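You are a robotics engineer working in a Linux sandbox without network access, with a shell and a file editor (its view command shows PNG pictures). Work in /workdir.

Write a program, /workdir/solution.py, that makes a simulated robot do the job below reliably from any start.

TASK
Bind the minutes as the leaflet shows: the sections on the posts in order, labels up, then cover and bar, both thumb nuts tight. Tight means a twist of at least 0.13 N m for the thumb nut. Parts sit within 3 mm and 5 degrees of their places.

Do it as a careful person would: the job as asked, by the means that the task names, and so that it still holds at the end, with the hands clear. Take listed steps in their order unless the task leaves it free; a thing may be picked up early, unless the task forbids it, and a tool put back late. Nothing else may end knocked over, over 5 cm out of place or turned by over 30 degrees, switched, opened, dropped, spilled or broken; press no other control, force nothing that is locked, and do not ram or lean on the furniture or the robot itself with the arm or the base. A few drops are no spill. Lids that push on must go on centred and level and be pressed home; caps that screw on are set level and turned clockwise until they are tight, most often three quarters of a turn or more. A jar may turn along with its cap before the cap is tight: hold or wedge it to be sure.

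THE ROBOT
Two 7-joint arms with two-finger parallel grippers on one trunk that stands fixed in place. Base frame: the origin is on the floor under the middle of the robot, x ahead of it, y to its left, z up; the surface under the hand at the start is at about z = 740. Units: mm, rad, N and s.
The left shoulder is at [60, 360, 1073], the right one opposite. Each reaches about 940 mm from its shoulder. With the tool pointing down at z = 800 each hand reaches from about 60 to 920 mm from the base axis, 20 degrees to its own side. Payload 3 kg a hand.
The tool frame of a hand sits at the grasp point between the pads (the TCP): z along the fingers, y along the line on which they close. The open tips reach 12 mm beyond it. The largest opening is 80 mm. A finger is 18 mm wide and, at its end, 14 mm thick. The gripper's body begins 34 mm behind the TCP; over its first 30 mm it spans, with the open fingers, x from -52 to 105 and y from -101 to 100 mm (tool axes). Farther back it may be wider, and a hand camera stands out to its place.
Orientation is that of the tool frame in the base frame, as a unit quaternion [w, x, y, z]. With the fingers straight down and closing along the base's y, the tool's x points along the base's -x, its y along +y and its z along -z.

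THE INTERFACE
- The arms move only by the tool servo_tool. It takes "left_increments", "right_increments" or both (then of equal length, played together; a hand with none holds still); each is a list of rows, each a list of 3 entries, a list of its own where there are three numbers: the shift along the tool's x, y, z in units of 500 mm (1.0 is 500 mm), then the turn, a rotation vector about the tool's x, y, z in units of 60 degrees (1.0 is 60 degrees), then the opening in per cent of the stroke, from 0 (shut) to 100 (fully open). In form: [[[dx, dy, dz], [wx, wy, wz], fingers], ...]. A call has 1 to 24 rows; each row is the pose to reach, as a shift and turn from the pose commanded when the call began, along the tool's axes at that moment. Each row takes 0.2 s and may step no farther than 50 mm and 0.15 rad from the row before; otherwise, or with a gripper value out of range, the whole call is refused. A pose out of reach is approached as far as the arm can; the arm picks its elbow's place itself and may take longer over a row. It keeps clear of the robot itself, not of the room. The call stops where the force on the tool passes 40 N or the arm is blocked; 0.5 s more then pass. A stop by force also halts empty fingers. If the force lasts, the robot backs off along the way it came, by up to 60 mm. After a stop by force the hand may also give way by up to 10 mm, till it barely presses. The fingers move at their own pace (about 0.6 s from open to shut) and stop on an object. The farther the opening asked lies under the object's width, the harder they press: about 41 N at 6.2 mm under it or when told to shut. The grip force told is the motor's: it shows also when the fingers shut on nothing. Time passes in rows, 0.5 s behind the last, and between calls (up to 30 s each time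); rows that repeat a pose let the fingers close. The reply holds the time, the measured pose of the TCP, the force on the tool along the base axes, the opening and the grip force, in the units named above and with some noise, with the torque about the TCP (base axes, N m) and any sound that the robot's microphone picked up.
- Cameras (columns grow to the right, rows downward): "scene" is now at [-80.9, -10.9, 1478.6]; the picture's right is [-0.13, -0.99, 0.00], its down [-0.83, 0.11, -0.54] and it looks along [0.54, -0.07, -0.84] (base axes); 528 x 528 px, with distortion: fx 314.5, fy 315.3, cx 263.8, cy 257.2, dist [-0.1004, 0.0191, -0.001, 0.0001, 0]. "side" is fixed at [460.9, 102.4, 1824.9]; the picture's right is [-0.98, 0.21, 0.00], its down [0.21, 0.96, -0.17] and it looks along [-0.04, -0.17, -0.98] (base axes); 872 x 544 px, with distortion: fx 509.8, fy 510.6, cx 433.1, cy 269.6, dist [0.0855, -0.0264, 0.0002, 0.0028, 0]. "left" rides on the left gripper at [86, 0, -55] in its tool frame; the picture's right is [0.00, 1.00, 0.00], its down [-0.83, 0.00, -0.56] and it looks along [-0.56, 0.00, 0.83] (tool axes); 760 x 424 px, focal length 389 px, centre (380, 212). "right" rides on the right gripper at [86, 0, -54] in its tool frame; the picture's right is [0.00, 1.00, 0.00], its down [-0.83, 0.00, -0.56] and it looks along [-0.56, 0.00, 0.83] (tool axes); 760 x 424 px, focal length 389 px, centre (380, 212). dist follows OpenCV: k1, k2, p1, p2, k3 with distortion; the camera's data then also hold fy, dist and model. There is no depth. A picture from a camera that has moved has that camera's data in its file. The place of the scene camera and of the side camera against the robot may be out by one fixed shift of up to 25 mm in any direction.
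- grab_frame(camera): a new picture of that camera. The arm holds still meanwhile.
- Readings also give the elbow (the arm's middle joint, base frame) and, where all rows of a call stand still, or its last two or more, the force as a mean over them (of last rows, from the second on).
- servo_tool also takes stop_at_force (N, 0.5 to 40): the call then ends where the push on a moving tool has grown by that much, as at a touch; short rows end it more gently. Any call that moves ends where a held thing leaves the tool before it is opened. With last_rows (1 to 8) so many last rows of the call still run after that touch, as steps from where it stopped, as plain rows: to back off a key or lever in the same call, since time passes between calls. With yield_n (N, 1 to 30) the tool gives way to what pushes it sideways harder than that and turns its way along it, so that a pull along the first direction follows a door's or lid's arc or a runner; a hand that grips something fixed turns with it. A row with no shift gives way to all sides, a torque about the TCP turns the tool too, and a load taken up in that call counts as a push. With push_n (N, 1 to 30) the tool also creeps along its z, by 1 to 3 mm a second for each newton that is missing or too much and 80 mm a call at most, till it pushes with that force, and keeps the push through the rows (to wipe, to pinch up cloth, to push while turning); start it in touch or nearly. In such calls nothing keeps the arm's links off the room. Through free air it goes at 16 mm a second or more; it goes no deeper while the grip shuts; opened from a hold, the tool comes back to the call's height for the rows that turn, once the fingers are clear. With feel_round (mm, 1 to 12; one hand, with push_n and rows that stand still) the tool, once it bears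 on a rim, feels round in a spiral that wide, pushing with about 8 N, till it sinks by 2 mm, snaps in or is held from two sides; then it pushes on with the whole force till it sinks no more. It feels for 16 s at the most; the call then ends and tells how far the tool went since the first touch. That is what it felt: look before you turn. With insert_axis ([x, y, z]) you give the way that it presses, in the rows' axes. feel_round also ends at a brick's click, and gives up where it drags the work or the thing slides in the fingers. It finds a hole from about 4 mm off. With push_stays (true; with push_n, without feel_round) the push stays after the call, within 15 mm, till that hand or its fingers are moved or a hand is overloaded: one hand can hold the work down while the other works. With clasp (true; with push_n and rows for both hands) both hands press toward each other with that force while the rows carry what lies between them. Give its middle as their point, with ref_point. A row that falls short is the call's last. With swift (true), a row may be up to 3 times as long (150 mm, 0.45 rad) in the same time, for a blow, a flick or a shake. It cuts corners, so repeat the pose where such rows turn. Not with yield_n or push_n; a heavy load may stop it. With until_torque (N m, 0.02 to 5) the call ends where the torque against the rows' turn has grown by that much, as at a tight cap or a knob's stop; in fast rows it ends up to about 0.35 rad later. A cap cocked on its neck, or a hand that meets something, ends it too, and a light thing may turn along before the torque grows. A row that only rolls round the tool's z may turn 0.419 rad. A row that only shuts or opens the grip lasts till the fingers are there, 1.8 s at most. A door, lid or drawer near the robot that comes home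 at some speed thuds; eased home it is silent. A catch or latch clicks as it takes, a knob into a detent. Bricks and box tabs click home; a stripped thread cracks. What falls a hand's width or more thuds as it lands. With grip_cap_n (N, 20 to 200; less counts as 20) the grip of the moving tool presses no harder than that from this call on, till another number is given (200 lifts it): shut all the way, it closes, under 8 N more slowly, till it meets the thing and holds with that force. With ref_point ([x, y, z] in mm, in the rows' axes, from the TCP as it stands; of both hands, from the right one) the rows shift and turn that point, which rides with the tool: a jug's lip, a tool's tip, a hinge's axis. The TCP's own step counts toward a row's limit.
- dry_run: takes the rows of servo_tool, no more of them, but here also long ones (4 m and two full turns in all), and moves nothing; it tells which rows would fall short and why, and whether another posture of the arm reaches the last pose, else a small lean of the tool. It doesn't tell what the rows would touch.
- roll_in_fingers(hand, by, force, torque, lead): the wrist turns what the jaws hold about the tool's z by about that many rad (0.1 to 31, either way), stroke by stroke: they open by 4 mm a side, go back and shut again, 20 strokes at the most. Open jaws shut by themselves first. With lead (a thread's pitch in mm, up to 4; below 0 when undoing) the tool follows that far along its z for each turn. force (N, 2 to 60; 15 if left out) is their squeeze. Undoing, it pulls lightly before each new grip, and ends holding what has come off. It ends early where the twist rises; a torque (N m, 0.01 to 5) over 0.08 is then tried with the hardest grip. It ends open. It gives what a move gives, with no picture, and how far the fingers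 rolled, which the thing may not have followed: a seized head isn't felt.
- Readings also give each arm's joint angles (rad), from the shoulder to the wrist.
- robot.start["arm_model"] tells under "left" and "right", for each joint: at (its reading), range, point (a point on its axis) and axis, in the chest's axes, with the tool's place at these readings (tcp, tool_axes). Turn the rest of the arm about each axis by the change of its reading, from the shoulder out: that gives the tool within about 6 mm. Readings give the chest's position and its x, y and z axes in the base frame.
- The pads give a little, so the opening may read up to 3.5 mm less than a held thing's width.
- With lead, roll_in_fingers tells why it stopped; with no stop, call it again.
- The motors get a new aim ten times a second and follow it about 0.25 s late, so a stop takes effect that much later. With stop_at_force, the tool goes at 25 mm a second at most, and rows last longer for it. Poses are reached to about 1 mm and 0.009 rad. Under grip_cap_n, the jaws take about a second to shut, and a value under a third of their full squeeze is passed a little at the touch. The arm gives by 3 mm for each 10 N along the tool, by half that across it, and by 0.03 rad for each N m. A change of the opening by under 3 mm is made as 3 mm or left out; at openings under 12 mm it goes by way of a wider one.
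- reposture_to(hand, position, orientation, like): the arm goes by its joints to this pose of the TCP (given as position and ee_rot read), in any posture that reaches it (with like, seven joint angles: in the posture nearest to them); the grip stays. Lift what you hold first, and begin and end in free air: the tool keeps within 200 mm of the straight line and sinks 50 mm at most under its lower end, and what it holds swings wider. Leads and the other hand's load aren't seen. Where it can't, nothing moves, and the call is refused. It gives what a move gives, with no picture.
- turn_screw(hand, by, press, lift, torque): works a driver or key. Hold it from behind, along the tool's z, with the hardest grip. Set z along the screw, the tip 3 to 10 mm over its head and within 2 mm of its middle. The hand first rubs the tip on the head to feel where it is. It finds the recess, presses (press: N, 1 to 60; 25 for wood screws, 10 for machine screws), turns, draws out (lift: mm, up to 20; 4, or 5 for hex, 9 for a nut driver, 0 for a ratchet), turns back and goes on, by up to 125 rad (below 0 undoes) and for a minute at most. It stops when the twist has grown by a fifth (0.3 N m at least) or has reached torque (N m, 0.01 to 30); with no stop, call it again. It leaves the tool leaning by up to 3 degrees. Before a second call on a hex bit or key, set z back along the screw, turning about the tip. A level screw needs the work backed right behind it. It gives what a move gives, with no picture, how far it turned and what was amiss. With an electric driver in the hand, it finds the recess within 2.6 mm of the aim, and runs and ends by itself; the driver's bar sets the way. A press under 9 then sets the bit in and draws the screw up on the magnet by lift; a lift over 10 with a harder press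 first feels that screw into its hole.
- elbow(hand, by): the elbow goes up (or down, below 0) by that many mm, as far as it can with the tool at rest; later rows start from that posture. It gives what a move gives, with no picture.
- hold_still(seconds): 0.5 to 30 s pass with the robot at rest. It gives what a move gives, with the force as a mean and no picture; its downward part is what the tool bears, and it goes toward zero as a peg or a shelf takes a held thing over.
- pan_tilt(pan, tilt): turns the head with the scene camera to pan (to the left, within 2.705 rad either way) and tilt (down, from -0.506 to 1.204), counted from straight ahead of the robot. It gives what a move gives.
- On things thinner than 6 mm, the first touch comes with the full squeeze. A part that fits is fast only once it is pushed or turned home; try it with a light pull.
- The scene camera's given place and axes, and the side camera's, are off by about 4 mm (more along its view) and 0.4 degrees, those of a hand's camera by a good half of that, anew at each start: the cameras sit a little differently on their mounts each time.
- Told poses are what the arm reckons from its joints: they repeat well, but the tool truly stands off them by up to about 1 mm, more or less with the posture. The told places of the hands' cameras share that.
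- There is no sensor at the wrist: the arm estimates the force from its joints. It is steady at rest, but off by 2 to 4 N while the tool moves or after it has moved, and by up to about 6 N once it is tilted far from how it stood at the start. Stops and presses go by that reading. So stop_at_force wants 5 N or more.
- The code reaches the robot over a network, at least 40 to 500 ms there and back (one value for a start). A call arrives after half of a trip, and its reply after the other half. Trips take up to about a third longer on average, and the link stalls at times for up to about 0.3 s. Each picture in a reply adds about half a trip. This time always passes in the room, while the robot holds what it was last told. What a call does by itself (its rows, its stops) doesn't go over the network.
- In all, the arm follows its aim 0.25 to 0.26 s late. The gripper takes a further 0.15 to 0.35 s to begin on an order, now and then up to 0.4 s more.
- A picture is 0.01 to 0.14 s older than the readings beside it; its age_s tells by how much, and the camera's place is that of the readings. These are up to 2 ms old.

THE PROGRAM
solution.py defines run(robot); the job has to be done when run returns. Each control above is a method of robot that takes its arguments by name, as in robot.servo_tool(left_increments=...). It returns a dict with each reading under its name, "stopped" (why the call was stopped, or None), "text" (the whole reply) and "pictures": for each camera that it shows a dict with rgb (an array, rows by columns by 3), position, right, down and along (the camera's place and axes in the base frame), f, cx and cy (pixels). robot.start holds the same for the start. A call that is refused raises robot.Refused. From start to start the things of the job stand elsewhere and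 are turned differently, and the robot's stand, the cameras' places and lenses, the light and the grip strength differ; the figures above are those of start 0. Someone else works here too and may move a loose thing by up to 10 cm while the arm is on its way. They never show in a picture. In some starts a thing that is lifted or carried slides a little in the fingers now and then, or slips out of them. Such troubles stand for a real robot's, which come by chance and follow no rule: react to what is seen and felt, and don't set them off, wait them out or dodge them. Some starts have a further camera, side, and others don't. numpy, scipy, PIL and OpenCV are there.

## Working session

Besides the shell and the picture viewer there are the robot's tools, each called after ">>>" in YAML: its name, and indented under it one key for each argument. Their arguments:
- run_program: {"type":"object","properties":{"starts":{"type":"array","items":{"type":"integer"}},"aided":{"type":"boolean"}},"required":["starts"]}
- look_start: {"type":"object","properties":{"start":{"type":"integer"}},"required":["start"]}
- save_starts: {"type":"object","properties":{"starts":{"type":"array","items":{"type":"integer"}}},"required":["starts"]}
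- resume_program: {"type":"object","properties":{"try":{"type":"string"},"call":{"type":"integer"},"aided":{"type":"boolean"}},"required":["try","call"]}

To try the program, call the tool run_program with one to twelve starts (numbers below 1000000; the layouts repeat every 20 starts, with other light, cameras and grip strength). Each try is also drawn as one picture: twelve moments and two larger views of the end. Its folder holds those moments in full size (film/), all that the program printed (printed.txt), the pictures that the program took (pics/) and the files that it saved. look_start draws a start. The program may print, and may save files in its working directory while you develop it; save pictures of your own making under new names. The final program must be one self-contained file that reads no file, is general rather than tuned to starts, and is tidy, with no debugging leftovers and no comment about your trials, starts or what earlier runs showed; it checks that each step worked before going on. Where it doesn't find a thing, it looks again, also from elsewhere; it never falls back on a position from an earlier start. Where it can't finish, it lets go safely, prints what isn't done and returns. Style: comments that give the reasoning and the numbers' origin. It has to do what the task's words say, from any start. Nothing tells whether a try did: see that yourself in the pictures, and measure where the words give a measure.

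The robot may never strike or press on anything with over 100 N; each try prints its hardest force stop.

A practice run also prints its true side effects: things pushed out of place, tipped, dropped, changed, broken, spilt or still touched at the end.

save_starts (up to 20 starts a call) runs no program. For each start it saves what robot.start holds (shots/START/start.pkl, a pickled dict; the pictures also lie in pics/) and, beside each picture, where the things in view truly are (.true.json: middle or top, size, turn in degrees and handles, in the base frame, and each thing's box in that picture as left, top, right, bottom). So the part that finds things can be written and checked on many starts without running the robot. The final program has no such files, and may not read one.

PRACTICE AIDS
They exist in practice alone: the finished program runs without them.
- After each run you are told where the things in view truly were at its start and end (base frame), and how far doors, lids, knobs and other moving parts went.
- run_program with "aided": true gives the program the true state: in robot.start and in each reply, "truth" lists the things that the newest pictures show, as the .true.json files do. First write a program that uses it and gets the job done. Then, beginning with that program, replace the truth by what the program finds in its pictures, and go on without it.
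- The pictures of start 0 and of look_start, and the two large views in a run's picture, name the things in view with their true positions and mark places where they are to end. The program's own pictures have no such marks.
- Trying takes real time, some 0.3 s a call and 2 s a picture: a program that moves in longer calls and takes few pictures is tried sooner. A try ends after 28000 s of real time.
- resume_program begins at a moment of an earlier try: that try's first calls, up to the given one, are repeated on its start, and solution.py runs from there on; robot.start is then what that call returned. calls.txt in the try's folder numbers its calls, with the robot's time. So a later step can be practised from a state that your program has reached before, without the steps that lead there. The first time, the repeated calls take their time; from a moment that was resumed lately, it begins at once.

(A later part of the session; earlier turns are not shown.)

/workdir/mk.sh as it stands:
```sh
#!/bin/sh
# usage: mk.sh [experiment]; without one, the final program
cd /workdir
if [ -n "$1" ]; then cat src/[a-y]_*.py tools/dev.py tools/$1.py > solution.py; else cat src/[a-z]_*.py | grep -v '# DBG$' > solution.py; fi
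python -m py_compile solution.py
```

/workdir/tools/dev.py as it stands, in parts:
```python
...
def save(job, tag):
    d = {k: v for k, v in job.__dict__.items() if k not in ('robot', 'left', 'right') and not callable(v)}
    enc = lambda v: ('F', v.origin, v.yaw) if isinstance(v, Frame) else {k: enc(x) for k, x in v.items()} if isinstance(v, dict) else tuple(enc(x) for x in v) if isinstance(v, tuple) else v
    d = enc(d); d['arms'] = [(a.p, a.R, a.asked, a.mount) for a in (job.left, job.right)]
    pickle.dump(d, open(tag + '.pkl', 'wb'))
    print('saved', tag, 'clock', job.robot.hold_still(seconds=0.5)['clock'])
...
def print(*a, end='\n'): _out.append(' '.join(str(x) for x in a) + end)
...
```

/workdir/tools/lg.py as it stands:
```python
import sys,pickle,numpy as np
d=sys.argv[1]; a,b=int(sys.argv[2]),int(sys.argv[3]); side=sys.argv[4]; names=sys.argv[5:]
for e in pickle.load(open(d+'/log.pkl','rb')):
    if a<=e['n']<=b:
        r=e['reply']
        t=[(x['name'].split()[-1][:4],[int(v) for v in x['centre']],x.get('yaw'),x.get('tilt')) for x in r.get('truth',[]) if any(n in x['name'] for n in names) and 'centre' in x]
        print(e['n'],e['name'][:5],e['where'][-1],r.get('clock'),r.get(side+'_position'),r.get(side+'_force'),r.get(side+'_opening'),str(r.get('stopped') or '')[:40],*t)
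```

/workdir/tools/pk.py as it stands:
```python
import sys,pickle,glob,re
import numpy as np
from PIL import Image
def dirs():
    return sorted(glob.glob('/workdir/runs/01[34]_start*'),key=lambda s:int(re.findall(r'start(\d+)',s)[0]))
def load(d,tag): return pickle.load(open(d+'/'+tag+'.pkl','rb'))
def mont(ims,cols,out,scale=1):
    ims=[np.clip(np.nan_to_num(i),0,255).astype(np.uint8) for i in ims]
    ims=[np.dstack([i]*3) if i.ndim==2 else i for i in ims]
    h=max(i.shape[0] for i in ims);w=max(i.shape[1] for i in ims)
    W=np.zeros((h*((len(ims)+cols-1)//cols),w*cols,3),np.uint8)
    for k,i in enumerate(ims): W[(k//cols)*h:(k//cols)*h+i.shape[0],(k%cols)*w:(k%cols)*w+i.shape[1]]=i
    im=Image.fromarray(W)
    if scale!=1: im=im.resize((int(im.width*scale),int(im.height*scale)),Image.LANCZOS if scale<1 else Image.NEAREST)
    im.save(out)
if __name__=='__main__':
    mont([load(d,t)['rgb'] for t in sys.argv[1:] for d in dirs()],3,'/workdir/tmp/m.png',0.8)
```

>>> resume_program:
  try: "044_start126"
  call: 123
  aided: true

```text
start 126: the program ran to its end; ended at 440 s after 121 calls; force stops 0; side effects: none; picture: runs/054_start126/film.png
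truly, at the start (base frame, mm): orange section middle [458.0, -318.0, 829.0], turned 31.0 degrees; purple section middle [458.0, -435.0, 829.0], turned 31.0 degrees; blue section middle [458.0, -240.0, 829.0], turned 30.0 degrees; green section middle [458.0, -357.0, 829.0], turned 30.0 degrees; yellow section middle [458.0, -279.0, 829.0], turned 29.0 degrees; red section middle [458.0, -396.0, 829.0], turned 29.0 degrees; binder cover middle [458.0, -474.0, 825.0], turned -45.0 degrees; clamp bar middle [468.0, 110.0, 763.0], turned -90.0 degrees; thumb nut middle [573.0, 180.0, 756.0], turned -161.0 degrees; thumb nut middle [557.0, 43.0, 756.0], turned -68.0 degrees; binder back middle [473.0, -80.0, 774.0], turned -90.0 degrees; binding board middle [438.0, -100.0, 764.0], turned -90.0 degrees; binder leaflet middle [741.0, 5.0, 873.0], turned -92.0 degrees
truly, at the end (base frame, mm): orange section middle [472.0, 2.0, 755.0], turned -91.0 degrees; purple section middle [473.0, 2.0, 760.0], turned -91.0 degrees; blue section middle [458.0, -239.0, 829.0], turned 47.0 degrees; green section middle [458.0, -358.0, 829.0], turned 46.0 degrees; yellow section middle [458.0, -279.0, 829.0], turned 46.0 degrees; red section middle [458.0, -396.0, 829.0], turned 45.0 degrees; binder cover middle [458.0, -474.0, 825.0], turned -28.0 degrees; clamp bar middle [468.0, 110.0, 763.0], turned -90.0 degrees; thumb nut middle [573.0, 180.0, 756.0], turned -161.0 degrees; thumb nut middle [468.0, 209.0, 756.0], turned -69.0 degrees; binder back middle [473.0, 8.0, 774.0], turned -91.0 degrees; binding board middle [438.0, -100.0, 764.0], turned -90.0 degrees; binder leaflet middle [741.0, 5.0, 873.0], turned -92.0 degrees


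sheet 2 [ -10.21 -153.31  111.37] [1.   0.   0.05] [-0.02 -0.83  0.55] 0.61
sheet tab [ -44. -119.  158.] 0.9908088235294118
label up True
sheet tab [ -44. -119.  158.] 0.9857536764705882
label up True
HOOK FAILED
HOOK FAILED
HOOK FAILED
sheet 3 [  7.87 219.63  13.42] [ 1.   -0.02  0.  ] [-0.    0.01  1.  ] 0.8
label up True
off [-12.3   0.9  -0.6]
touch  14  [ 1.18 13.26  0.21] [ 0.3 -1.6 -2.6]
tipped 5.0 [ 1.2  0.5 -3.8]
BOUND purple 121
```

>>> resume_program:
  try: "044_start115"
  call: 127
  aided: true

```text
start 115: the program ran to its end; ended at 421 s after 101 calls; force stops 0; side effects: none; picture: runs/055_start115/film.png
truly, at the start (base frame, mm): orange section middle [608.0, -168.0, 829.0], turned 44.0 degrees; purple section middle [608.0, -285.0, 829.0], turned 43.0 degrees; blue section middle [608.0, -90.0, 829.0], turned 42.0 degrees; green section middle [608.0, -207.0, 829.0], turned 42.0 degrees; yellow section middle [608.0, -129.0, 829.0], turned 41.0 degrees; red section middle [608.0, -246.0, 829.0], turned 40.0 degrees; binder cover middle [608.0, -324.0, 825.0], turned -55.0 degrees; clamp bar middle [618.0, 260.0, 763.0], turned -90.0 degrees; thumb nut middle [605.0, 342.0, 756.0], turned 69.0 degrees; thumb nut middle [525.0, 402.0, 756.0], turned 100.0 degrees; binder leaflet middle [906.0, 130.0, 873.0], turned -89.0 degrees; binder back middle [623.0, 70.0, 774.0], turned -90.0 degrees; binding board middle [588.0, 50.0, 764.0], turned -90.0 degrees; white lead middle [694.0, -540.0, 743.0]; white plug middle [785.0, -504.0, 747.0], turned -90.0 degrees
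truly, at the end (base frame, mm): orange section middle [624.0, 142.0, 755.0], turned -91.0 degrees; purple section middle [610.0, -154.0, 911.0], turned 102.0 degrees; blue section middle [608.0, -88.0, 830.0], turned 90.0 degrees; green section middle [608.0, -206.0, 830.0], turned 90.0 degrees; yellow section middle [608.0, -128.0, 830.0], turned 90.0 degrees; red section middle [608.0, -246.0, 829.0], turned 49.0 degrees; binder cover middle [608.0, -324.0, 825.0], turned -34.0 degrees; clamp bar middle [618.0, 260.0, 763.0], turned -90.0 degrees; thumb nut middle [605.0, 342.0, 756.0], turned 69.0 degrees; thumb nut middle [525.0, 402.0, 756.0], turned 100.0 degrees; binding board middle [588.0, 50.0, 764.0], turned -90.0 degrees; binder back middle [624.0, 148.0, 774.0], turned -91.0 degrees; binder leaflet middle [906.0, 130.0, 873.0], turned -89.0 degrees


sheet 2 [ -3.09 -81.58 164.98] [ 1.   -0.04  0.09] [-0.09  0.04  1.  ] 0.76
label up False
off [ -3.1 -34.6  -2.4]
sheet 2 [  3.05 -72.14 164.52] [0.99 0.12 0.08] [-0.09  0.04  1.  ] 0.81
label up False
off [  3.  -25.1   6.9]
sheet 2 [  4.25 -72.17 164.85] [0.99 0.15 0.07] [-0.08  0.04  1.  ] 0.83
label up False
off [  4.2 -25.2   8.9]
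sheet 2 [  6.04 -72.12 165.27] [0.98 0.19 0.07] [-0.08  0.05  1.  ] 0.82
label up False
off [  6.  -25.1  11.4]
sheet 2 [  6.   -76.06 165.04] [0.98 0.19 0.08] [-0.09  0.05  1.  ] 0.81
label up False
off [  6.  -29.1  11.3]
sheet 2 [  5.61 -72.29 165.23] [0.98 0.19 0.07] [-0.08  0.05  1.  ] 0.81
label up False
off [  5.6 -25.3  11. ]
sheet 2 [  5.83 -72.34 164.63] [0.98 0.2  0.07] [-0.08  0.05  1.  ] 0.83
label up False
off [  5.8 -25.3  11.6]
FAILED at call 101 Traceback (most recent call last):
  File "solution.py", line 1558, in run
  File "solution.py", line 1215, in bind
    raise Trouble(f"the {colour} sheet did not go on the posts")
<run_path>.Trouble: the purple sheet did not go on the posts
```

>>> resume_program:
  try: "044_start118"
  call: 42
  aided: true

```text
start 118: the program ran to its end; ended at 575 s after 213 calls; force stops 0; side effects: none; picture: runs/056_start118/film.png
truly, at the start (base frame, mm): orange section middle [458.0, -118.0, 829.0], turned 37.0 degrees; purple section middle [458.0, -235.0, 829.0], turned 36.0 degrees; blue section middle [458.0, -40.0, 829.0], turned 36.0 degrees; green section middle [458.0, -157.0, 829.0], turned 35.0 degrees; yellow section middle [458.0, -79.0, 829.0], turned 35.0 degrees; red section middle [458.0, -196.0, 829.0], turned 34.0 degrees; binder cover middle [458.0, -274.0, 825.0], turned -49.0 degrees; clamp bar middle [468.0, 310.0, 763.0], turned -90.0 degrees; thumb nut middle [452.0, 436.0, 756.0], turned -20.0 degrees; thumb nut middle [538.0, 351.0, 756.0], turned -36.0 degrees; white plug middle [635.0, -454.0, 747.0], turned -90.0 degrees; loudspeaker middle [763.0, -450.0, 816.0], turned -90.0 degrees; binder back middle [473.0, 120.0, 774.0], turned -90.0 degrees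; white lead middle [544.0, -490.0, 743.0]; binder leaflet middle [741.0, 52.0, 873.0], turned -94.0 degrees; binding board middle [438.0, 100.0, 764.0], turned -90.0 degrees
truly, at the end (base frame, mm): orange section middle [475.0, 170.0, 755.0], turned -89.0 degrees; purple section middle [458.0, -235.0, 829.0], turned 43.0 degrees; blue section middle [459.0, -41.0, 829.0], turned 89.0 degrees; green section middle [458.0, -157.0, 829.0], turned 41.0 degrees; yellow section middle [458.0, -79.0, 829.0], turned 41.0 degrees; red section middle [458.0, -196.0, 829.0], turned 40.0 degrees; binder cover middle [458.0, -274.0, 825.0], turned -41.0 degrees; clamp bar middle [468.0, 310.0, 763.0], turned -90.0 degrees; thumb nut middle [452.0, 436.0, 756.0], turned -20.0 degrees; thumb nut middle [538.0, 351.0, 756.0], turned -36.0 degrees; binding board middle [438.0, 100.0, 764.0], turned -90.0 degrees; binder back middle [474.0, 200.0, 774.0], turned -90.0 degrees; binder leaflet middle [741.0, 52.0, 873.0], turned -94.0 degrees


bel up False
sheet 3 [18.21 12.78 81.83] [ 1.    0.   -0.06] [0.   0.99 0.13] 0.97
label up False
HOOK FAILED
HOOK FAILED
HOOK FAILED
sheet 3 [ -4.22 222.61   8.16] [ 1.   -0.01  0.  ] [-0.    0.02  1.  ] 0.95
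label up False
off [-21.5  74.2  -0.4]
sheet 3 [ 17.86 148.18   8.17] [1.   0.03 0.  ] [-0.   -0.06  1.  ] 0.89
label up False
off [0.3 0.3 1.3]
sheet 3 [18.48 86.12  8.63] [ 1.    0.01 -0.  ] [ 0.   -0.04  1.  ] 0.93
label up False
off [-0.5  3.3  0. ]
touch  9 : [-0.18 -5.04  1.63] [-0.3  2.3  4.4]
tipped 4.8 [0.9 0.3 2.4]
HOOK FAILED
HOOK FAILED
HOOK FAILED
sheet 3 [ 18.64 216.18   8.78] [1.   0.02 0.01] [-0.01  0.02  1.  ] 0.76
label up True
off [ 0.2 -4.2  0.8]
touch  3 : [ 0.74 -5.88  1.27] [-3.5  2.2  2. ]
tipped 79.8 [-1.3  2.  -0.8]
sheet 3 [ 18.75 215.97   8.62] [1.   0.02 0.01] [-0.01  0.02  1.  ] 0.75
label up True
off [ 0.3 -4.4  0.9]
touch  4 : [-0.17 -4.97  0.87] [0.3 2.1 3.6]
tipped 79.6 [-2.   2.5  0.3]
FAILED at call 213 Traceback (most recent call last):
  File "solution.py", line 1558, in run
  File "solution.py", line 1215, in bind
    raise Trouble(f"the {colour} sheet did not go on the posts")
<run_path>.Trouble: the orange sheet did not go on the posts
```

```bash
cd /workdir && grep -n 'holes\|HOOK\|^posts\|down\|touch\|tipped\|!!' runs/056_start118/out.txt | cut -c1-200 | sed -n '1,200p' | grep -v 'posts \[-\?0\.[0-9]' | head -70; echo; grep 'holes\|HOOK\|!!' runs/054_start126/out.txt | cut -c1-170
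```

```text
7:posts [0.  0.2 0.2] 0.04 [0.73, 0.75]
16:posts [-0.   0.2  0.2] -0.01 [0.69, 0.78]
17:holes [-12.6   1.6  19.2] [-12.6   9.5  -0.8] 8.47 0.28 [-2.4  2.5  0.5]
18:HOOK FAILED
20:holes [ 4.7 15.5 33.5] [ 4.6 23.5 13.5] 2.42 0.21 [-4.2  1.8  1.2]
21:HOOK FAILED
23:holes [-2.4  7.6 26.8] [-2.4 15.6  6.8] 2.6 0.21 [-2.8  2.1 -2.1]
24:HOOK FAILED
25:posts [-0.   0.1  0.2] 0.01 [0.62, 0.78]
31:posts [0.  0.1 0.2] 0.1 [0.66, 0.64]
33:!! 81 drag stopped in row 4 (left hand): the force on the tool changed by as much as was asked; the c []
39:posts [ 0.1 -0.1  0.4] 0.1 [0.71, 0.74]
49:down [-0.68  7.56  1.43] [-1.2  0.3  8.5] (np.float64(4.697151517749687), 35) (np.float64(1.126124459477606), 15)
50:!! 114 tip_up stopped in row 9 (right hand): the force on the tool changed by as much as was asked; the  []
51:touch stopped in row 9 (right hand): [-0.18 -5.04  1.63] [-0.3  2.3  4.4]
52:tipped 4.8 [0.9 0.3 2.4]
55:holes [-1.7 -8.3 19.7] [-1.6 -0.3 -0.3] 0.45 0.66 [-1.9  2.8 -1.1]
57:!! 135 hook stopped in row 3 (right hand): the arm was blocked (hand on something outside); the comman []
58:holes [3.9 5.8 4.1] [4.  5.1 0.1] -2.66 0.3 [-1.5  2.2 -1.6]
59:HOOK FAILED
61:holes [-0.7 -8.1 19.5] [-0.7 -0.1 -0.5] 0.53 0.64 [-1.8  3.9 -0.6]
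63:!! 146 hook stopped in row 4 (right hand): the arm was blocked (hand on something outside); the comman []
64:holes [-0.  -1.9 -6.2] [  0.1  -2.7 -10.2] 0.05 0.55 [-1.2  0.8  0.1]
65:HOOK FAILED
66:posts [-0.   0.7  1. ] 0.28 [0.74, 0.75]
67:holes [ 0.1 -8.3 20.5] [ 0.1 -0.3  0.5] 0.09 0.65 [-2.2  2.  -0.3]
69:!! 157 hook stopped in row 4 (right hand): the arm was blocked (hand on something outside); the comman []
70:holes [ 0.2  4.  10.7] [0.2 3.2 6.7] -0.2 0.59 [-3.2  2.4 -0.3]
71:!! 159 hook stopped in row 7 (right hand): the arm was blocked (hand on something outside); the comman []
72:holes [-1.4  2.   5. ] [-1.3  4.   7.9] 2.8 0.27 [-2.7  3.6 -0.9]
73:HOOK FAILED
74:posts [-0.   0.8  1.1] 0.4 [0.74, 0.75]
75:!! 167 lower stopped in row 14 (right hand): the arm was blocked (hand on something outside); the comma []
83:down [ 0.24 -7.58  0.47] [-1.2  1.7  6.6] (np.float64(6.3076923076923075), 35) (1.5, 15)
84:!! 184 tip_up stopped in row 3 (right hand): the force on the tool changed by as much as was asked; the  []
85:touch stopped in row 3 (right hand): [ 0.74 -5.88  1.27] [-3.5  2.2  2. ]
86:tipped 79.8 [-1.3  2.  -0.8]
94:down [-0.27 -8.27  0.07] [-0.5 -1.4  5.6] (np.float64(6.3076923076923075), 35) (1.5, 15)
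95:!! 206 tip_up stopped in row 4 (right hand): the force on the tool changed by as much as was asked; the  []
96:touch stopped in row 4 (right hand): [-0.17 -4.97  0.87] [0.3 2.1 3.6]
97:tipped 79.6 [-2.   2.5  0.3]

holes [-11.4  -6.5  11.2] [-11.4   1.7  -8.8] 4.9 0.61 [ 1.8  1.5 -4.8]
HOOK FAILED
holes [-13.5  -7.6  10.2] [-13.5   0.6  -9.8] 5.05 0.5 [ 0.8  0.4 -5.1]
HOOK FAILED
holes [-13.6  -7.   10.6] [-13.6   1.2  -9.4] 5.26 0.52 [ 0.4  0.2 -4. ]
HOOK FAILED
!! 90 tip_up stopped in row 14 (right hand): the force on the tool changed by as much as was asked; the []
holes [  1.  -11.1  20. ] [ 0.9 -3.1 -0. ] 0.37 0.56 [ 0.5  0.7 -3.1]
holes [-0.9  2.5  5. ] [-1.   1.6  1. ] 0.3 0.56 [ 2.1  0.6 -3.1]
holes [1.2 1.3 5.2] [1.  0.3 1.2] -0.4 0.57 [ 1.8  1.8 -3.6]
holes [0.4 1.2 3.7] [ 0.3  0.3 -0.3] 0.07 0.55 [ 1.6  1.4 -3.3]
holes [-0.2 -0.9 -3.1] [-0.3  0.9 -0.2] 0.02 0.56 [ 1.5  4.8 -1.7]
```

```bash
cd /workdir && python tools/lg.py runs/056_start118 100 213 right orange | grep -v 'look_from\|park' | cut -c1-200
```

```text
107 servo mend 320.4 [419.5, -417.2, 1121.8] [0.3, -0.1, 0.0] 80.0  ('sect', [474, 54, 755], 90.0, 177)
108 grab_ mend None None None None  ('sect', [474, 54, 755], 90.0, 177)
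111 servo tip_up 333.4 [473.2, 90.4, 777.6] [-0.3, 0.1, 2.1] 80.0  ('sect', [474, 54, 755], 90.0, 177)
112 servo tip_up 335.7 [473.8, 89.8, 769.2] [-1.2, 0.3, 8.5] 79.8  ('sect', [474, 54, 755], 90.0, 177)
113 servo tip_up 337.3 [473.9, 89.7, 769.5] [-0.1, 1.9, 5.3] 80.0  ('sect', [474, 54, 755], 90.0, 177)
114 servo tip_up 340.2 [474.3, 77.2, 769.4] [-0.3, 2.3, 4.4] 80.0 stopped in row 9 (right hand): the force ('sect', [474, 48, 755], 90.0, 178)
115 servo tip_up 345.9 [474.3, 76.6, 825.3] [0.5, 0.8, 1.5] 80.0  ('sect', [474, 44, 779], 90.0, 160)
116 servo tip_up 350.6 [474.8, 50.8, 865.6] [0.1, -0.6, 1.7] 80.0  ('sect', [474, 31, 803], 90.0, 140)
117 servo grip 353.5 [474.7, 51.3, 865.7] [0.9, 0.3, 2.4] 4.8  ('sect', [474, 16, 816], 90.0, 125)
118 servo tip_up 355.4 [474.3, 72.0, 935.3] [0.3, -1.8, -0.4] 4.8  ('sect', [474, 36, 886], 90.0, 125)
119 servo tip_up 356.8 [473.9, 111.2, 946.8] [-0.5, 0.1, 0.0] 4.8  ('sect', [474, 76, 897], 90.0, 125)
120 servo tip_up 358.8 [473.6, 110.9, 947.6] [-1.1, 0.0, -1.3] 4.8  ('sect', [474, 110, 887], 97.0, 90)
121 servo tip_up 361.6 [456.1, -12.9, 1074.9] [-0.1, 0.4, -0.5] 4.8  ('sect', [456, -14, 1014], 90.0, 90)
122 servo shift_binder 365.7 [456.3, -12.9, 1074.5] [-0.9, 1.9, -0.3] 4.8  ('sect', [456, -14, 1014], 89.0, 90)
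123 servo shift_binder 368.6 [456.1, -12.9, 1074.5] [0.3, 1.9, -0.3] 4.8  ('sect', [456, -14, 1014], 91.0, 90)
124 servo shift_binder 370.1 [456.3, -12.8, 1074.5] [-0.1, 1.3, -1.0] 4.8  ('sect', [456, -14, 1014], 90.0, 90)
129 elbow raise_elbow 377.3 [456.1, -12.9, 1074.6] [-0.7, -0.8, -0.8] 4.8  ('sect', [456, -14, 1014], 91.0, 90)
130 servo carry 379.6 [455.1, -12.9, 947.2] [0.0, 0.9, -1.4] 4.8  ('sect', [455, -14, 887], 89.0, 90)
131 servo carry 381.4 [473.9, 110.9, 947.4] [-2.2, 2.1, -1.6] 4.8  ('sect', [473, 110, 887], 51.0, 90)
132 servo hook 383.9 [473.4, 121.9, 919.7] [-0.7, 3.5, -0.1] 4.8  ('sect', [473, 171, 885], -89.0, 35)
133 servo hook 386.3 [473.5, 149.0, 893.9] [-1.9, 2.8, -1.1] 4.8  ('sect', [473, 198, 859], -89.0, 35)
134 grab_ hook None None None None  ('sect', [473, 198, 859], -89.0, 35)
135 servo hook 388.7 [475.1, 157.3, 888.0] [-1.5, 2.2, -1.6] 4.8 stopped in row 3 (right hand): the arm w ('sect', [475, 206, 853], -90.0, 35)
136 grab_ hook None None None None  ('sect', [475, 206, 853], -90.0, 35)
137 servo thread 391.1 [476.1, 157.7, 932.1] [-1.4, 1.1, -1.8] 4.8  ('sect', [476, 207, 898], -90.0, 35)
138 servo thread 392.4 [476.0, 127.0, 971.9] [-0.9, 3.9, -1.4] 4.8  ('sect', [476, 176, 937], -90.0, 35)
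141 servo carry 396.4 [475.7, 127.7, 947.1] [-2.6, 3.1, -1.6] 4.8  ('sect', [475, 177, 913], -90.0, 35)
142 servo carry 399.0 [475.4, 111.2, 946.9] [0.0, 0.7, -0.4] 4.8  ('sect', [475, 111, 887], -16.0, 90)
143 servo hook 401.7 [475.4, 122.0, 918.6] [-2.3, 1.9, -1.3] 4.8  ('sect', [474, 171, 884], -89.0, 35)
144 servo hook 404.0 [474.8, 149.1, 893.4] [-1.8, 3.9, -0.6] 4.8  ('sect', [474, 198, 859], -89.0, 35)
145 grab_ hook None None None None  ('sect', [474, 198, 859], -89.0, 35)
146 servo hook 407.5 [471.4, 156.0, 897.7] [-1.2, 0.8, 0.1] 4.8 stopped in row 4 (right hand): the arm w ('sect', [472, 205, 863], -90.0, 35)
147 grab_ hook None None None None  ('sect', [472, 205, 863], -90.0, 35)
148 servo thread 409.9 [471.5, 155.8, 942.8] [-0.7, 1.4, -0.4] 4.8  ('sect', [471, 205, 908], -90.0, 35)
149 servo thread 411.3 [470.4, 125.8, 982.6] [-0.3, 4.7, -0.8] 4.8  ('sect', [471, 175, 948], -90.0, 35)
152 servo carry 415.4 [471.7, 126.2, 948.4] [-0.8, 3.3, 1.8] 4.8  ('sect', [472, 175, 914], -90.0, 35)
153 servo carry 417.9 [474.5, 110.7, 948.8] [-2.4, 1.6, -0.2] 4.8  ('sect', [474, 110, 888], -111.0, 90)
154 servo hook 420.6 [474.3, 121.4, 920.1] [-1.9, 2.7, -0.5] 4.8  ('sect', [474, 170, 885], -90.0, 35)
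155 servo hook 422.9 [474.6, 148.6, 894.3] [-2.2, 2.0, -0.3] 4.8  ('sect', [474, 198, 860], -90.0, 35)
156 grab_ hook None None None None  ('sect', [474, 198, 860], -90.0, 35)
157 servo hook 425.5 [474.2, 160.9, 884.1] [-3.2, 2.4, -0.3] 4.8 stopped in row 4 (right hand): the arm w ('sect', [474, 210, 850], -90.0, 35)
158 grab_ hook None None None None  ('sect', [474, 210, 850], -90.0, 35)
159 servo hook 428.5 [474.5, 162.0, 884.7] [-2.7, 3.6, -0.9] 4.8 stopped in row 7 (right hand): the arm w ('sect', [474, 212, 850], -90.0, 35)
160 grab_ hook None None None None  ('sect', [474, 212, 851], -90.0, 35)
161 servo thread 431.0 [475.2, 161.8, 929.4] [-2.1, 3.5, -1.1] 4.8  ('sect', [475, 211, 895], -90.0, 35)
162 servo thread 432.3 [475.4, 131.6, 969.3] [-2.9, 2.8, -0.5] 4.8  ('sect', [475, 181, 935], -90.0, 35)
165 servo thread 440.2 [474.9, 141.7, 860.3] [-2.7, 0.9, 0.5] 4.8  ('sect', [474, 184, 818], -89.0, 45)
166 servo open_slowly 443.2 [474.8, 141.4, 860.3] [-1.1, 2.8, 3.1] 80.0  ('sect', [474, 173, 797], -90.0, 32)
167 servo lower 446.9 [473.1, 131.0, 847.7] [-2.4, 2.3, 1.7] 80.0 stopped in row 14 (right hand): the arm  ('sect', [475, 170, 755], -89.0, 0)
168 servo lower 449.6 [475.7, -70.8, 1073.5] [-0.3, 1.3, -0.5] 80.0  ('sect', [475, 170, 755], -89.0, 0)
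169 servo release 451.2 [475.8, -70.7, 1073.6] [-0.1, 1.1, -0.4] 80.0  ('sect', [475, 170, 755], -89.0, 0)
178 servo mend 473.5 [421.0, -419.6, 1117.5] [0.3, 1.2, 1.6] 80.0  ('sect', [475, 170, 755], -89.0, 0)
179 grab_ mend None None None None  ('sect', [475, 170, 755], -89.0, 0)
181 servo tip_up 485.2 [475.5, 130.6, 777.9] [-0.7, -0.2, 1.3] 80.0  ('sect', [475, 170, 755], -89.0, 0)
182 servo tip_up 487.6 [475.4, 132.1, 766.7] [-1.2, 1.7, 6.6] 80.0  ('sect', [475, 170, 755], -89.0, 0)
183 servo tip_up 489.1 [475.3, 132.0, 767.0] [-0.5, 2.5, 3.1] 80.0  ('sect', [475, 170, 755], -89.0, 0)
184 servo tip_up 490.7 [475.9, 133.8, 767.5] [-3.5, 2.2, 2.0] 79.9 stopped in row 3 (right hand): the force ('sect', [475, 170, 755], -89.0, 0)
185 servo tip_up 496.5 [474.2, 134.1, 823.5] [-0.9, 1.8, -0.5] 80.0  ('sect', [475, 170, 755], -89.0, 0)
186 servo tip_up 501.0 [473.4, 161.1, 865.2] [-1.3, 2.1, -0.8] 80.0  ('sect', [475, 170, 755], -89.0, 0)
187 servo grip 503.5 [473.4, 161.0, 865.2] [-1.4, 2.0, -0.8] 0.0  ('sect', [475, 170, 755], -89.0, 0)
188 servo release 505.9 [473.4, 161.0, 865.2] [-1.3, 2.0, -0.8] 79.8  ('sect', [475, 170, 755], -89.0, 0)
189 servo tip_up 507.9 [473.7, 140.7, 935.2] [-0.3, 0.8, 2.6] 79.8  ('sect', [475, 170, 755], -89.0, 0)
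190 servo tip_up 509.4 [474.1, 101.6, 947.8] [-2.6, 0.9, 1.1] 79.8  ('sect', [475, 170, 755], -89.0, 0)
191 servo tip_up 511.3 [474.7, 100.9, 947.7] [-0.8, 1.8, 1.8] 79.8  ('sect', [475, 170, 755], -89.0, 0)
192 servo release 512.9 [474.4, 101.2, 947.8] [-2.2, 1.7, 0.2] 79.8  ('sect', [475, 170, 755], -89.0, 0)
200 servo mend 536.9 [418.0, -417.6, 1120.0] [0.2, 1.1, 2.0] 79.8  ('sect', [475, 170, 755], -89.0, 0)
201 grab_ mend None None None None  ('sect', [475, 170, 755], -89.0, 0)
203 servo tip_up 548.5 [475.2, 130.4, 777.4] [-1.2, 1.0, 3.8] 79.8  ('sect', [475, 170, 755], -89.0, 0)
204 servo tip_up 550.9 [475.1, 131.2, 766.3] [-0.5, -1.4, 5.6] 80.0  ('sect', [475, 170, 755], -89.0, 0)
205 servo tip_up 552.4 [475.0, 131.1, 766.5] [0.0, 0.2, 3.8] 79.8  ('sect', [475, 170, 755], -89.0, 0)
206 servo tip_up 554.1 [475.2, 134.5, 767.1] [0.3, 2.1, 3.6] 79.5 stopped in row 4 (right hand): the force ('sect', [475, 170, 755], -89.0, 0)
207 servo tip_up 560.0 [474.6, 134.9, 822.6] [-1.2, 1.5, -0.7] 79.8  ('sect', [475, 170, 755], -89.0, 0)
208 servo tip_up 564.5 [473.8, 161.2, 863.6] [-2.9, 2.1, 2.3] 79.8  ('sect', [475, 170, 755], -89.0, 0)
209 servo grip 567.1 [474.4, 161.1, 863.6] [-1.9, 2.4, 0.3] 0.0  ('sect', [475, 170, 755], -89.0, 0)
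210 servo release 569.4 [474.4, 161.1, 863.6] [-2.0, 2.5, 0.3] 79.6  ('sect', [475, 170, 755], -89.0, 0)
211 servo tip_up 571.3 [474.4, 140.6, 933.5] [0.4, 2.0, 1.1] 79.6  ('sect', [475, 170, 755], -89.0, 0)
212 servo tip_up 572.6 [474.4, 100.9, 947.3] [-2.5, 2.1, 0.8] 79.6  ('sect', [475, 170, 755], -89.0, 0)
213 servo tip_up 574.7 [475.1, 100.9, 947.6] [-0.3, 1.6, 0.7] 79.6  ('sect', [475, 170, 755], -89.0, 0)
```

```bash
cd /workdir && python - <<'E'
import pickle
L=pickle.load(open('runs/056_start118/log.pkl','rb'))
for e in L:
    if e['n'] in (128,129,133,135,184): 
        r=e['reply']; print(e['n'],r.get('right_joint angles'),r.get('right_elbow'),r.get('stopped'))
L=pickle.load(open('runs/044_start118/log.pkl','rb'))
for e in L[30:45]:
    r=e['reply']; print(e['n'],e['where'][-1],r.get('right_joint angles'),r.get('right_elbow'))
L=pickle.load(open('runs/054_start126/log.pkl','rb'))
for e in L:
    r=e['reply']
    if e['where'][-1]=='hook' and e['name']!='grab_frame': print(e['n'],r.get('right_joint angles'),r.get('right_elbow'))
E
ls runs/056_start118/film
```

```text
128 None None None
129 [-0.246, -0.106, 0.946, 2.131, 0.089, 1.079, 0.653] [89.9, -299.2, 1391.7] None
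133 [-0.276, 1.052, 1.07, 2.176, -0.382, -0.105, 0.67] [362.9, -369.9, 1194.8] None
135 [-0.237, 1.065, 1.047, 2.149, -0.382, -0.126, 0.66] [365.1, -359.9, 1190.1] stopped in row 3 (right hand): the arm was blocked (hand on something outside); the commanded pose is now the measured one
184 [0.202, 0.915, 0.679, 1.82, -0.817, 0.611, 1.318] [333.3, -251.2, 1215.2] stopped in row 3 (right hand): the force on the tool changed by as much as was asked; the commanded pose now lies on the row's line, as far along as the tool got
31 look_from None None
32 look_from [0.222, 0.29, 0.728, 1.658, -0.267, 1.813, 1.29] [194.0, -273.9, 1358.0]
33 look_from None None
34 raise_elbow [0.222, 0.29, 0.728, 1.658, -0.267, 1.813, 1.29] [194.0, -273.9, 1358.0]
35 play2 [-0.01, -0.255, 0.51, 2.255, 0.225, 1.302, 0.389] [50.1, -320.1, 1397.0]
36 look_from None None
37 play2 [-0.033, -0.031, 0.583, 2.501, 0.03, 0.667, 0.52] [120.9, -316.7, 1390.9]
38 play2 [-0.03, 0.094, 0.565, 2.517, -0.094, 0.546, 0.609] [160.1, -318.9, 1381.0]
39 play2 [-0.03, 0.094, 0.565, 2.517, -0.094, 0.546, 0.611] [160.1, -318.9, 1381.0]
40 play2 [-0.051, -0.298, 0.562, 2.335, 0.182, 1.068, 0.398] [35.9, -315.1, 1396.1]
41 play2 [0.049, 0.141, 0.752, 2.063, -0.115, 0.977, 0.855] [161.0, -299.0, 1376.8]
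42 save [0.049, 0.141, 0.752, 2.065, -0.113, 0.976, 0.855] [161.0, -299.0, 1376.8]
43 play2 [0.049, 0.141, 0.752, 2.065, -0.113, 0.976, 0.855] [161.0, -299.0, 1376.8]
44 play2 [-0.225, -0.606, 0.054, 2.522, 0.037, 1.225, -0.197] [-48.2, -330.9, 1379.9]
45 look_from [-0.225, -0.606, 0.056, 2.522, 0.035, 1.225, -0.195] [-48.2, -330.9, 1379.9]
46 [0.45, -0.061, -0.033, 2.66, 1.571, 0.838, -0.895] [118.0, -334.9, 1393.0]
47 [0.482, 0.042, 0.003, 2.608, 1.679, 0.806, -0.965] [143.9, -316.0, 1385.1]
55 [0.429, -0.061, -0.017, 2.66, 1.56, 0.84, -0.894] [118.0, -334.9, 1392.9]
56 [0.464, 0.04, 0.021, 2.609, 1.669, 0.805, -0.963] [143.9, -316.1, 1384.9]
64 [0.417, -0.068, 0.002, 2.663, 1.564, 0.833, -0.885] [115.9, -334.9, 1394.0]
65 [0.449, 0.04, 0.037, 2.609, 1.679, 0.805, -0.965] [143.9, -316.1, 1385.0]
105 [-0.372, 0.161, 0.819, 2.478, 1.517, 0.721, -0.869] [181.1, -342.0, 1375.9]
106 [-0.305, 0.291, 0.82, 2.423, 1.562, 0.609, -0.934] [215.9, -345.9, 1359.0]
108 [-0.269, 0.367, 0.813, 2.391, 1.597, 0.555, -0.986] [235.8, -345.9, 1348.0]
110 [-0.272, 0.367, 0.815, 2.395, 1.623, 0.553, -1.014] [235.8, -347.0, 1347.9]
112 [-0.271, 0.372, 0.812, 2.391, 1.609, 0.555, -1.011] [236.8, -346.9, 1347.0]
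114 [-0.274, 0.396, 0.801, 2.391, 1.623, 0.56, -1.052] [245.0, -350.1, 1342.1]
00_83s.png
01_108s.png
02_131s.png
03_159s.png
04_188s.png
05_221s.png
06_248s.png
07_297s.png
08_353s.png
09_413s.png
10_489s.png
11_575s.png
```

```bash
cd /workdir && python - <<'E'
from PIL import Image
ims=[Image.open(f'runs/056_start118/film/{n}.png').convert('RGB') for n in ('08_353s','09_413s','10_489s')]
W=Image.new('RGB',(3*600,600))
for k,i in enumerate(ims): W.paste(i.crop((90,60,450,420)).resize((600,600),Image.LANCZOS),(600*k,0))
W.save('tmp/m.png')
E
```

```text
(no output)
```

View /workdir/tmp/m.png

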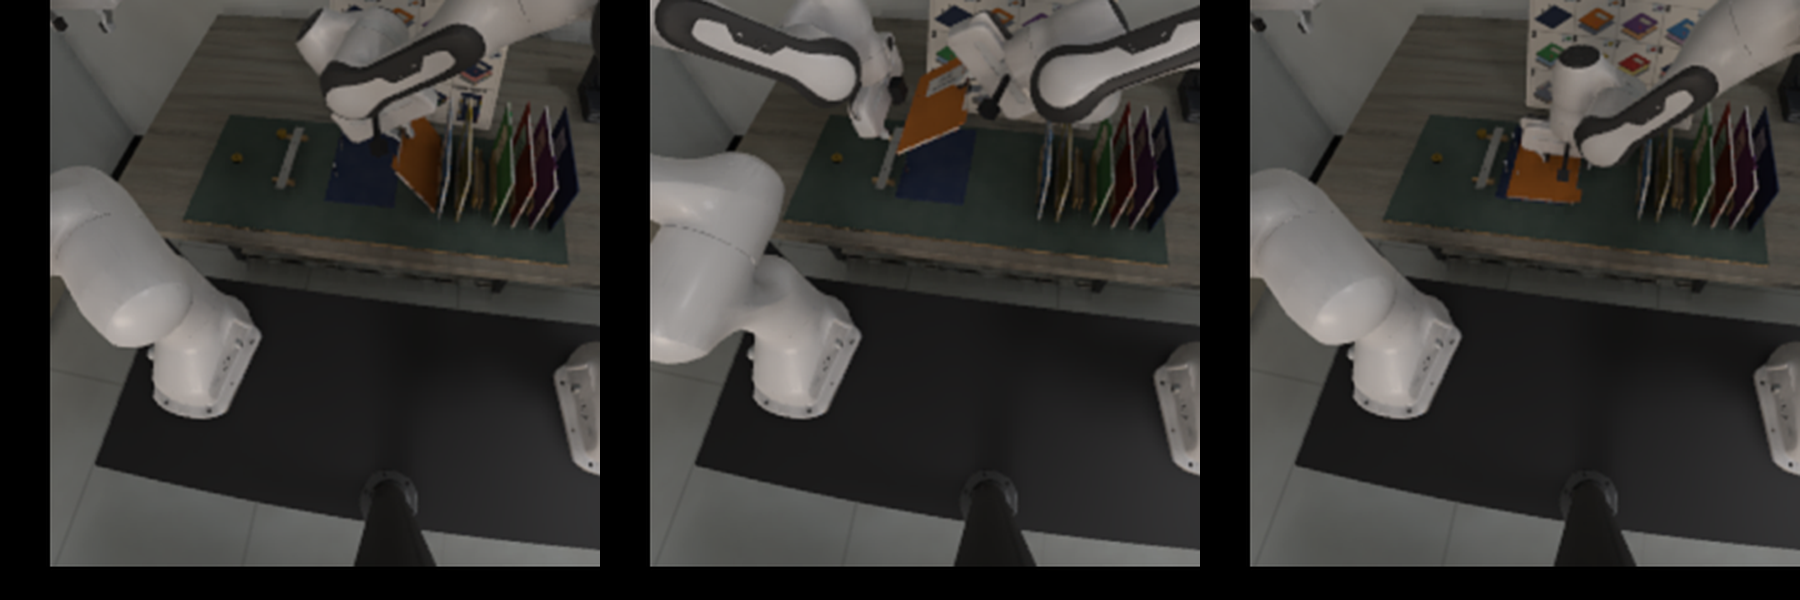

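```bash
cd /workdir && python - <<'E'
import pickle,glob,os,numpy as np
np.set_printoptions(precision=2,suppress=True,linewidth=200)
for d in sorted(glob.glob('runs/0[2-9]*')):
    if not os.path.exists(d+'/log.pkl') or d<'runs/028': continue
    L=pickle.load(open(d+'/log.pkl','rb'))
    rows=[]; 
    for i,e in enumerate(L):
        if e['where'][-1]=='open_slowly' or (e['where'][-1] in('lower','fingers') and L[i-1]['where'][-1]=='hook'):
            r=e['reply']
            if 'right_elbow' in r: rows.append((r['right_elbow'][2],r['right_joint angles'][4],r['right_joint angles'][5]))
    if rows: print(d[5:], int(d.split('start')[1])%20, ' '.join(f'{a:.0f}/{b:.1f}/{c:.1f}' for a,b,c in rows))
E
python - <<'E'
import pickle,sys
sys.path.insert(0,'/workdir/tools')
from pk import *
import glob
f=sorted(glob.glob('/workdir/shots/*/start.pkl'))[0]
try: s=load(f)
except Exception as e: s=pickle.load(open(f,'rb'))
for j in s['arm_model']['right']['joints'] if 'joints' in s['arm_model']['right'] else [s['arm_model']['right']]: print(j)
E
```

```text
028_start13 13 1293/1.4/0.4 1312/1.6/0.5 1309/1.6/0.6 1325/1.7/0.6 1318/1.6/0.6 1319/1.6/0.6 1319/1.7/0.6
028_start5 5 1207/0.6/0.1 1230/0.9/0.2 1244/1.1/0.3 1273/1.4/0.4 1270/1.3/0.5 1274/1.4/0.5 1273/1.4/0.5
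028_start7 7 1240/0.8/0.4 1260/1.0/0.5 1264/1.1/0.6
034_start107 7 1191/0.2/0.3
035_start8 8 1198/0.4/0.3
036_start105 5 1133/-0.6/0.1
038_start104 4 1317/1.8/1.0
039_start106 6 1181/-0.6/-0.0
040_start106 6 1273/1.2/0.1
041_start102 2 1225/0.6/0.2
042_start100 0 1339/1.8/0.5
054_start126 6 1381/1.6/0.6 1343/1.6/0.6
056_start118 18 1269/0.3/-0.2 1226/-0.2/-0.1
{'at': [-0.15219, -0.5147, 0.04904, 2.75046, 0.03019, 0.9053, -0.12566], 'range': [[-2.86234, 2.86234], [-1.72788, 1.72788], [-2.86234, 2.86234], [0.10472, 3.03687], [-2.86234, 2.86234], [-0.57596, 3.12414], [-3.64774, 2.07694]], 'point': [[60.0, -360.0, 0.0], [60.0, -360.0, 0.0], [-93.8, -336.4, 275.1], [-22.3, -343.3, 315.6], [328.2, -386.0, 143.5], [328.2, -386.0, 143.5], [415.5, -397.3, 36.5]], 'axis': [[0.0, 0.0, 1.0], [0.1516, 0.9884, 0.0], [-0.4866, 0.0746, 0.8704], [0.1093, 0.9937, -0.0241], [0.7803, -0.1008, -0.6172], [0.1279, 0.9918, -0.0003], [0.0002, -0.0003, -1.0]], 'slides': [False, False, False, False, False, False, False], 'tcp': [415.5, -397.3, -63.5], 'tool_axes': [[-1.0, 0.0027, -0.0002], [0.0027, 1.0, -0.0003], [0.0002, -0.0003, -1.0]]}
```

```bash
cd /workdir && python - <<'E'
import pickle,glob,os,numpy as np
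for d in sorted(glob.glob('runs/0[2-9]*')):
    if not os.path.exists(d+'/log.pkl') or d<'runs/028': continue
    L=pickle.load(open(d+'/log.pkl','rb'))
    rows=[]; 
    for i,e in enumerate(L):
        if e['where'][-1]=='open_slowly' or (e['where'][-1] in('lower','fingers') and L[i-1]['where'][-1]=='hook'):
            r=e['reply']
            if 'right_elbow' in r: rows.append(r['right_joint angles'][6])
    if rows: print(d[5:], int(d.split('start')[1])%20, ' '.join(f'{a:.2f}' for a in rows),end=' | ')
E
cat > tools/x11.py <<'E'
def run(robot):
    r = robot.start
    builtins.print(r['right_joint angles'], r['right_elbow'])
    for k in range(3):
        r = robot.elbow(hand='right', by=150)
        builtins.print(r['right_joint angles'], r['right_elbow'], r['right_position'], r['clock'], r['stopped'], r['text'][:150])
E
./mk.sh x11 && echo BUILT
```

```text
028_start13 13 -0.85 -0.89 -0.85 -0.89 -0.87 -0.87 -0.88 | 028_start5 5 -0.26 -0.45 -0.56 -0.70 -0.67 -0.69 -0.69 | 028_start7 7 -0.46 -0.58 -0.61 | 034_start107 7 -0.10 | 035_start8 8 -0.12 | 036_start105 5 0.65 | 038_start104 4 -0.84 | 039_start106 6 0.55 | 040_start106 6 -0.89 | 041_start102 2 -0.34 | 042_start100 0 -1.11 | 054_start126 6 -0.87 -1.03 | 056_start118 18 0.28 0.64 | BUILT
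```

>>> resume_program:
  try: "056_start118"
  call: 174
  aided: true

```text
start 118: the program ran to its end; ended at 389 s after 3 calls; force stops 1, the hardest at 40 N; side effects: minutes blue is still touched; picture: runs/057_start118/film.png
truly, at the start (base frame, mm): orange section middle [458.0, -118.0, 829.0], turned 37.0 degrees; purple section middle [458.0, -235.0, 829.0], turned 36.0 degrees; blue section middle [458.0, -40.0, 829.0], turned 36.0 degrees; green section middle [458.0, -157.0, 829.0], turned 35.0 degrees; yellow section middle [458.0, -79.0, 829.0], turned 35.0 degrees; red section middle [458.0, -196.0, 829.0], turned 34.0 degrees; binder cover middle [458.0, -274.0, 825.0], turned -49.0 degrees; clamp bar middle [468.0, 310.0, 763.0], turned -90.0 degrees; thumb nut middle [452.0, 436.0, 756.0], turned -20.0 degrees; thumb nut middle [538.0, 351.0, 756.0], turned -36.0 degrees; white plug middle [635.0, -454.0, 747.0], turned -90.0 degrees; loudspeaker middle [763.0, -450.0, 816.0], turned -90.0 degrees; binder back middle [473.0, 120.0, 774.0], turned -90.0 degrees; white lead middle [544.0, -490.0, 743.0]; binder leaflet middle [741.0, 52.0, 873.0], turned -94.0 degrees; binding board middle [438.0, 100.0, 764.0], turned -90.0 degrees
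truly, at the end (base frame, mm): orange section middle [460.0, 188.0, 755.0], turned 85.0 degrees; purple section middle [458.0, -235.0, 829.0], turned 44.0 degrees; blue section middle [458.0, -40.0, 829.0], turned -90.0 degrees; green section middle [458.0, -157.0, 829.0], turned 43.0 degrees; yellow section middle [458.0, -79.0, 829.0], turned 42.0 degrees; red section middle [458.0, -196.0, 829.0], turned 42.0 degrees; binder cover middle [458.0, -274.0, 825.0], turned -43.0 degrees; clamp bar middle [469.0, 277.0, 758.0], turned -90.0 degrees; thumb nut middle [452.0, 436.0, 756.0], turned -20.0 degrees; thumb nut middle [538.0, 351.0, 756.0], turned -36.0 degrees; binding board middle [438.0, 100.0, 764.0], turned -90.0 degrees; binder back middle [474.0, 202.0, 774.0], turned -90.0 degrees; binder leaflet middle [741.0, 52.0, 873.0], turned -94.0 degrees
[-0.482, 1.004, 1.199, 2.321, -0.255, -0.077, 0.522] [346.1, -422.9, 1216.9]
[-0.042, 0.464, 0.853, 2.159, 1.56, 0.396, -0.794] [252.0, -305.9, 1331.0] [474.8, 100.2, 927.5] 386.0 None clock: 386.0
left_position: [455.9, 325.9, 895.9]
left_ee_rot: [0.07, 0.7, 0.707, -0.068]
left_force: [-1.8, -1.1, -1.2]
left_moment: [-0.12, -0.22, 0
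[0.515, 0.328, 0.241, 2.164, 1.698, 0.613, -0.775] [205.1, -255.0, 1346.0] [474.4, 100.5, 927.2] 388.0 None clock: 388.0
left_position: [455.9, 326.0, 895.9]
left_ee_rot: [0.07, 0.7, 0.707, -0.068]
left_force: [-1.8, -0.9, -1.0]
left_moment: [-0.12, -0.23, 0
[0.515, 0.33, 0.243, 2.164, 1.698, 0.611, -0.775] [205.1, -255.0, 1346.0] [474.5, 100.2, 926.9] 389.2 None clock: 389.2
left_position: [455.9, 326.0, 895.9]
left_ee_rot: [0.07, 0.7, 0.707, -0.068]
left_force: [-1.7, -1.0, -1.0]
left_moment: [-0.12, -0.22, 0
```

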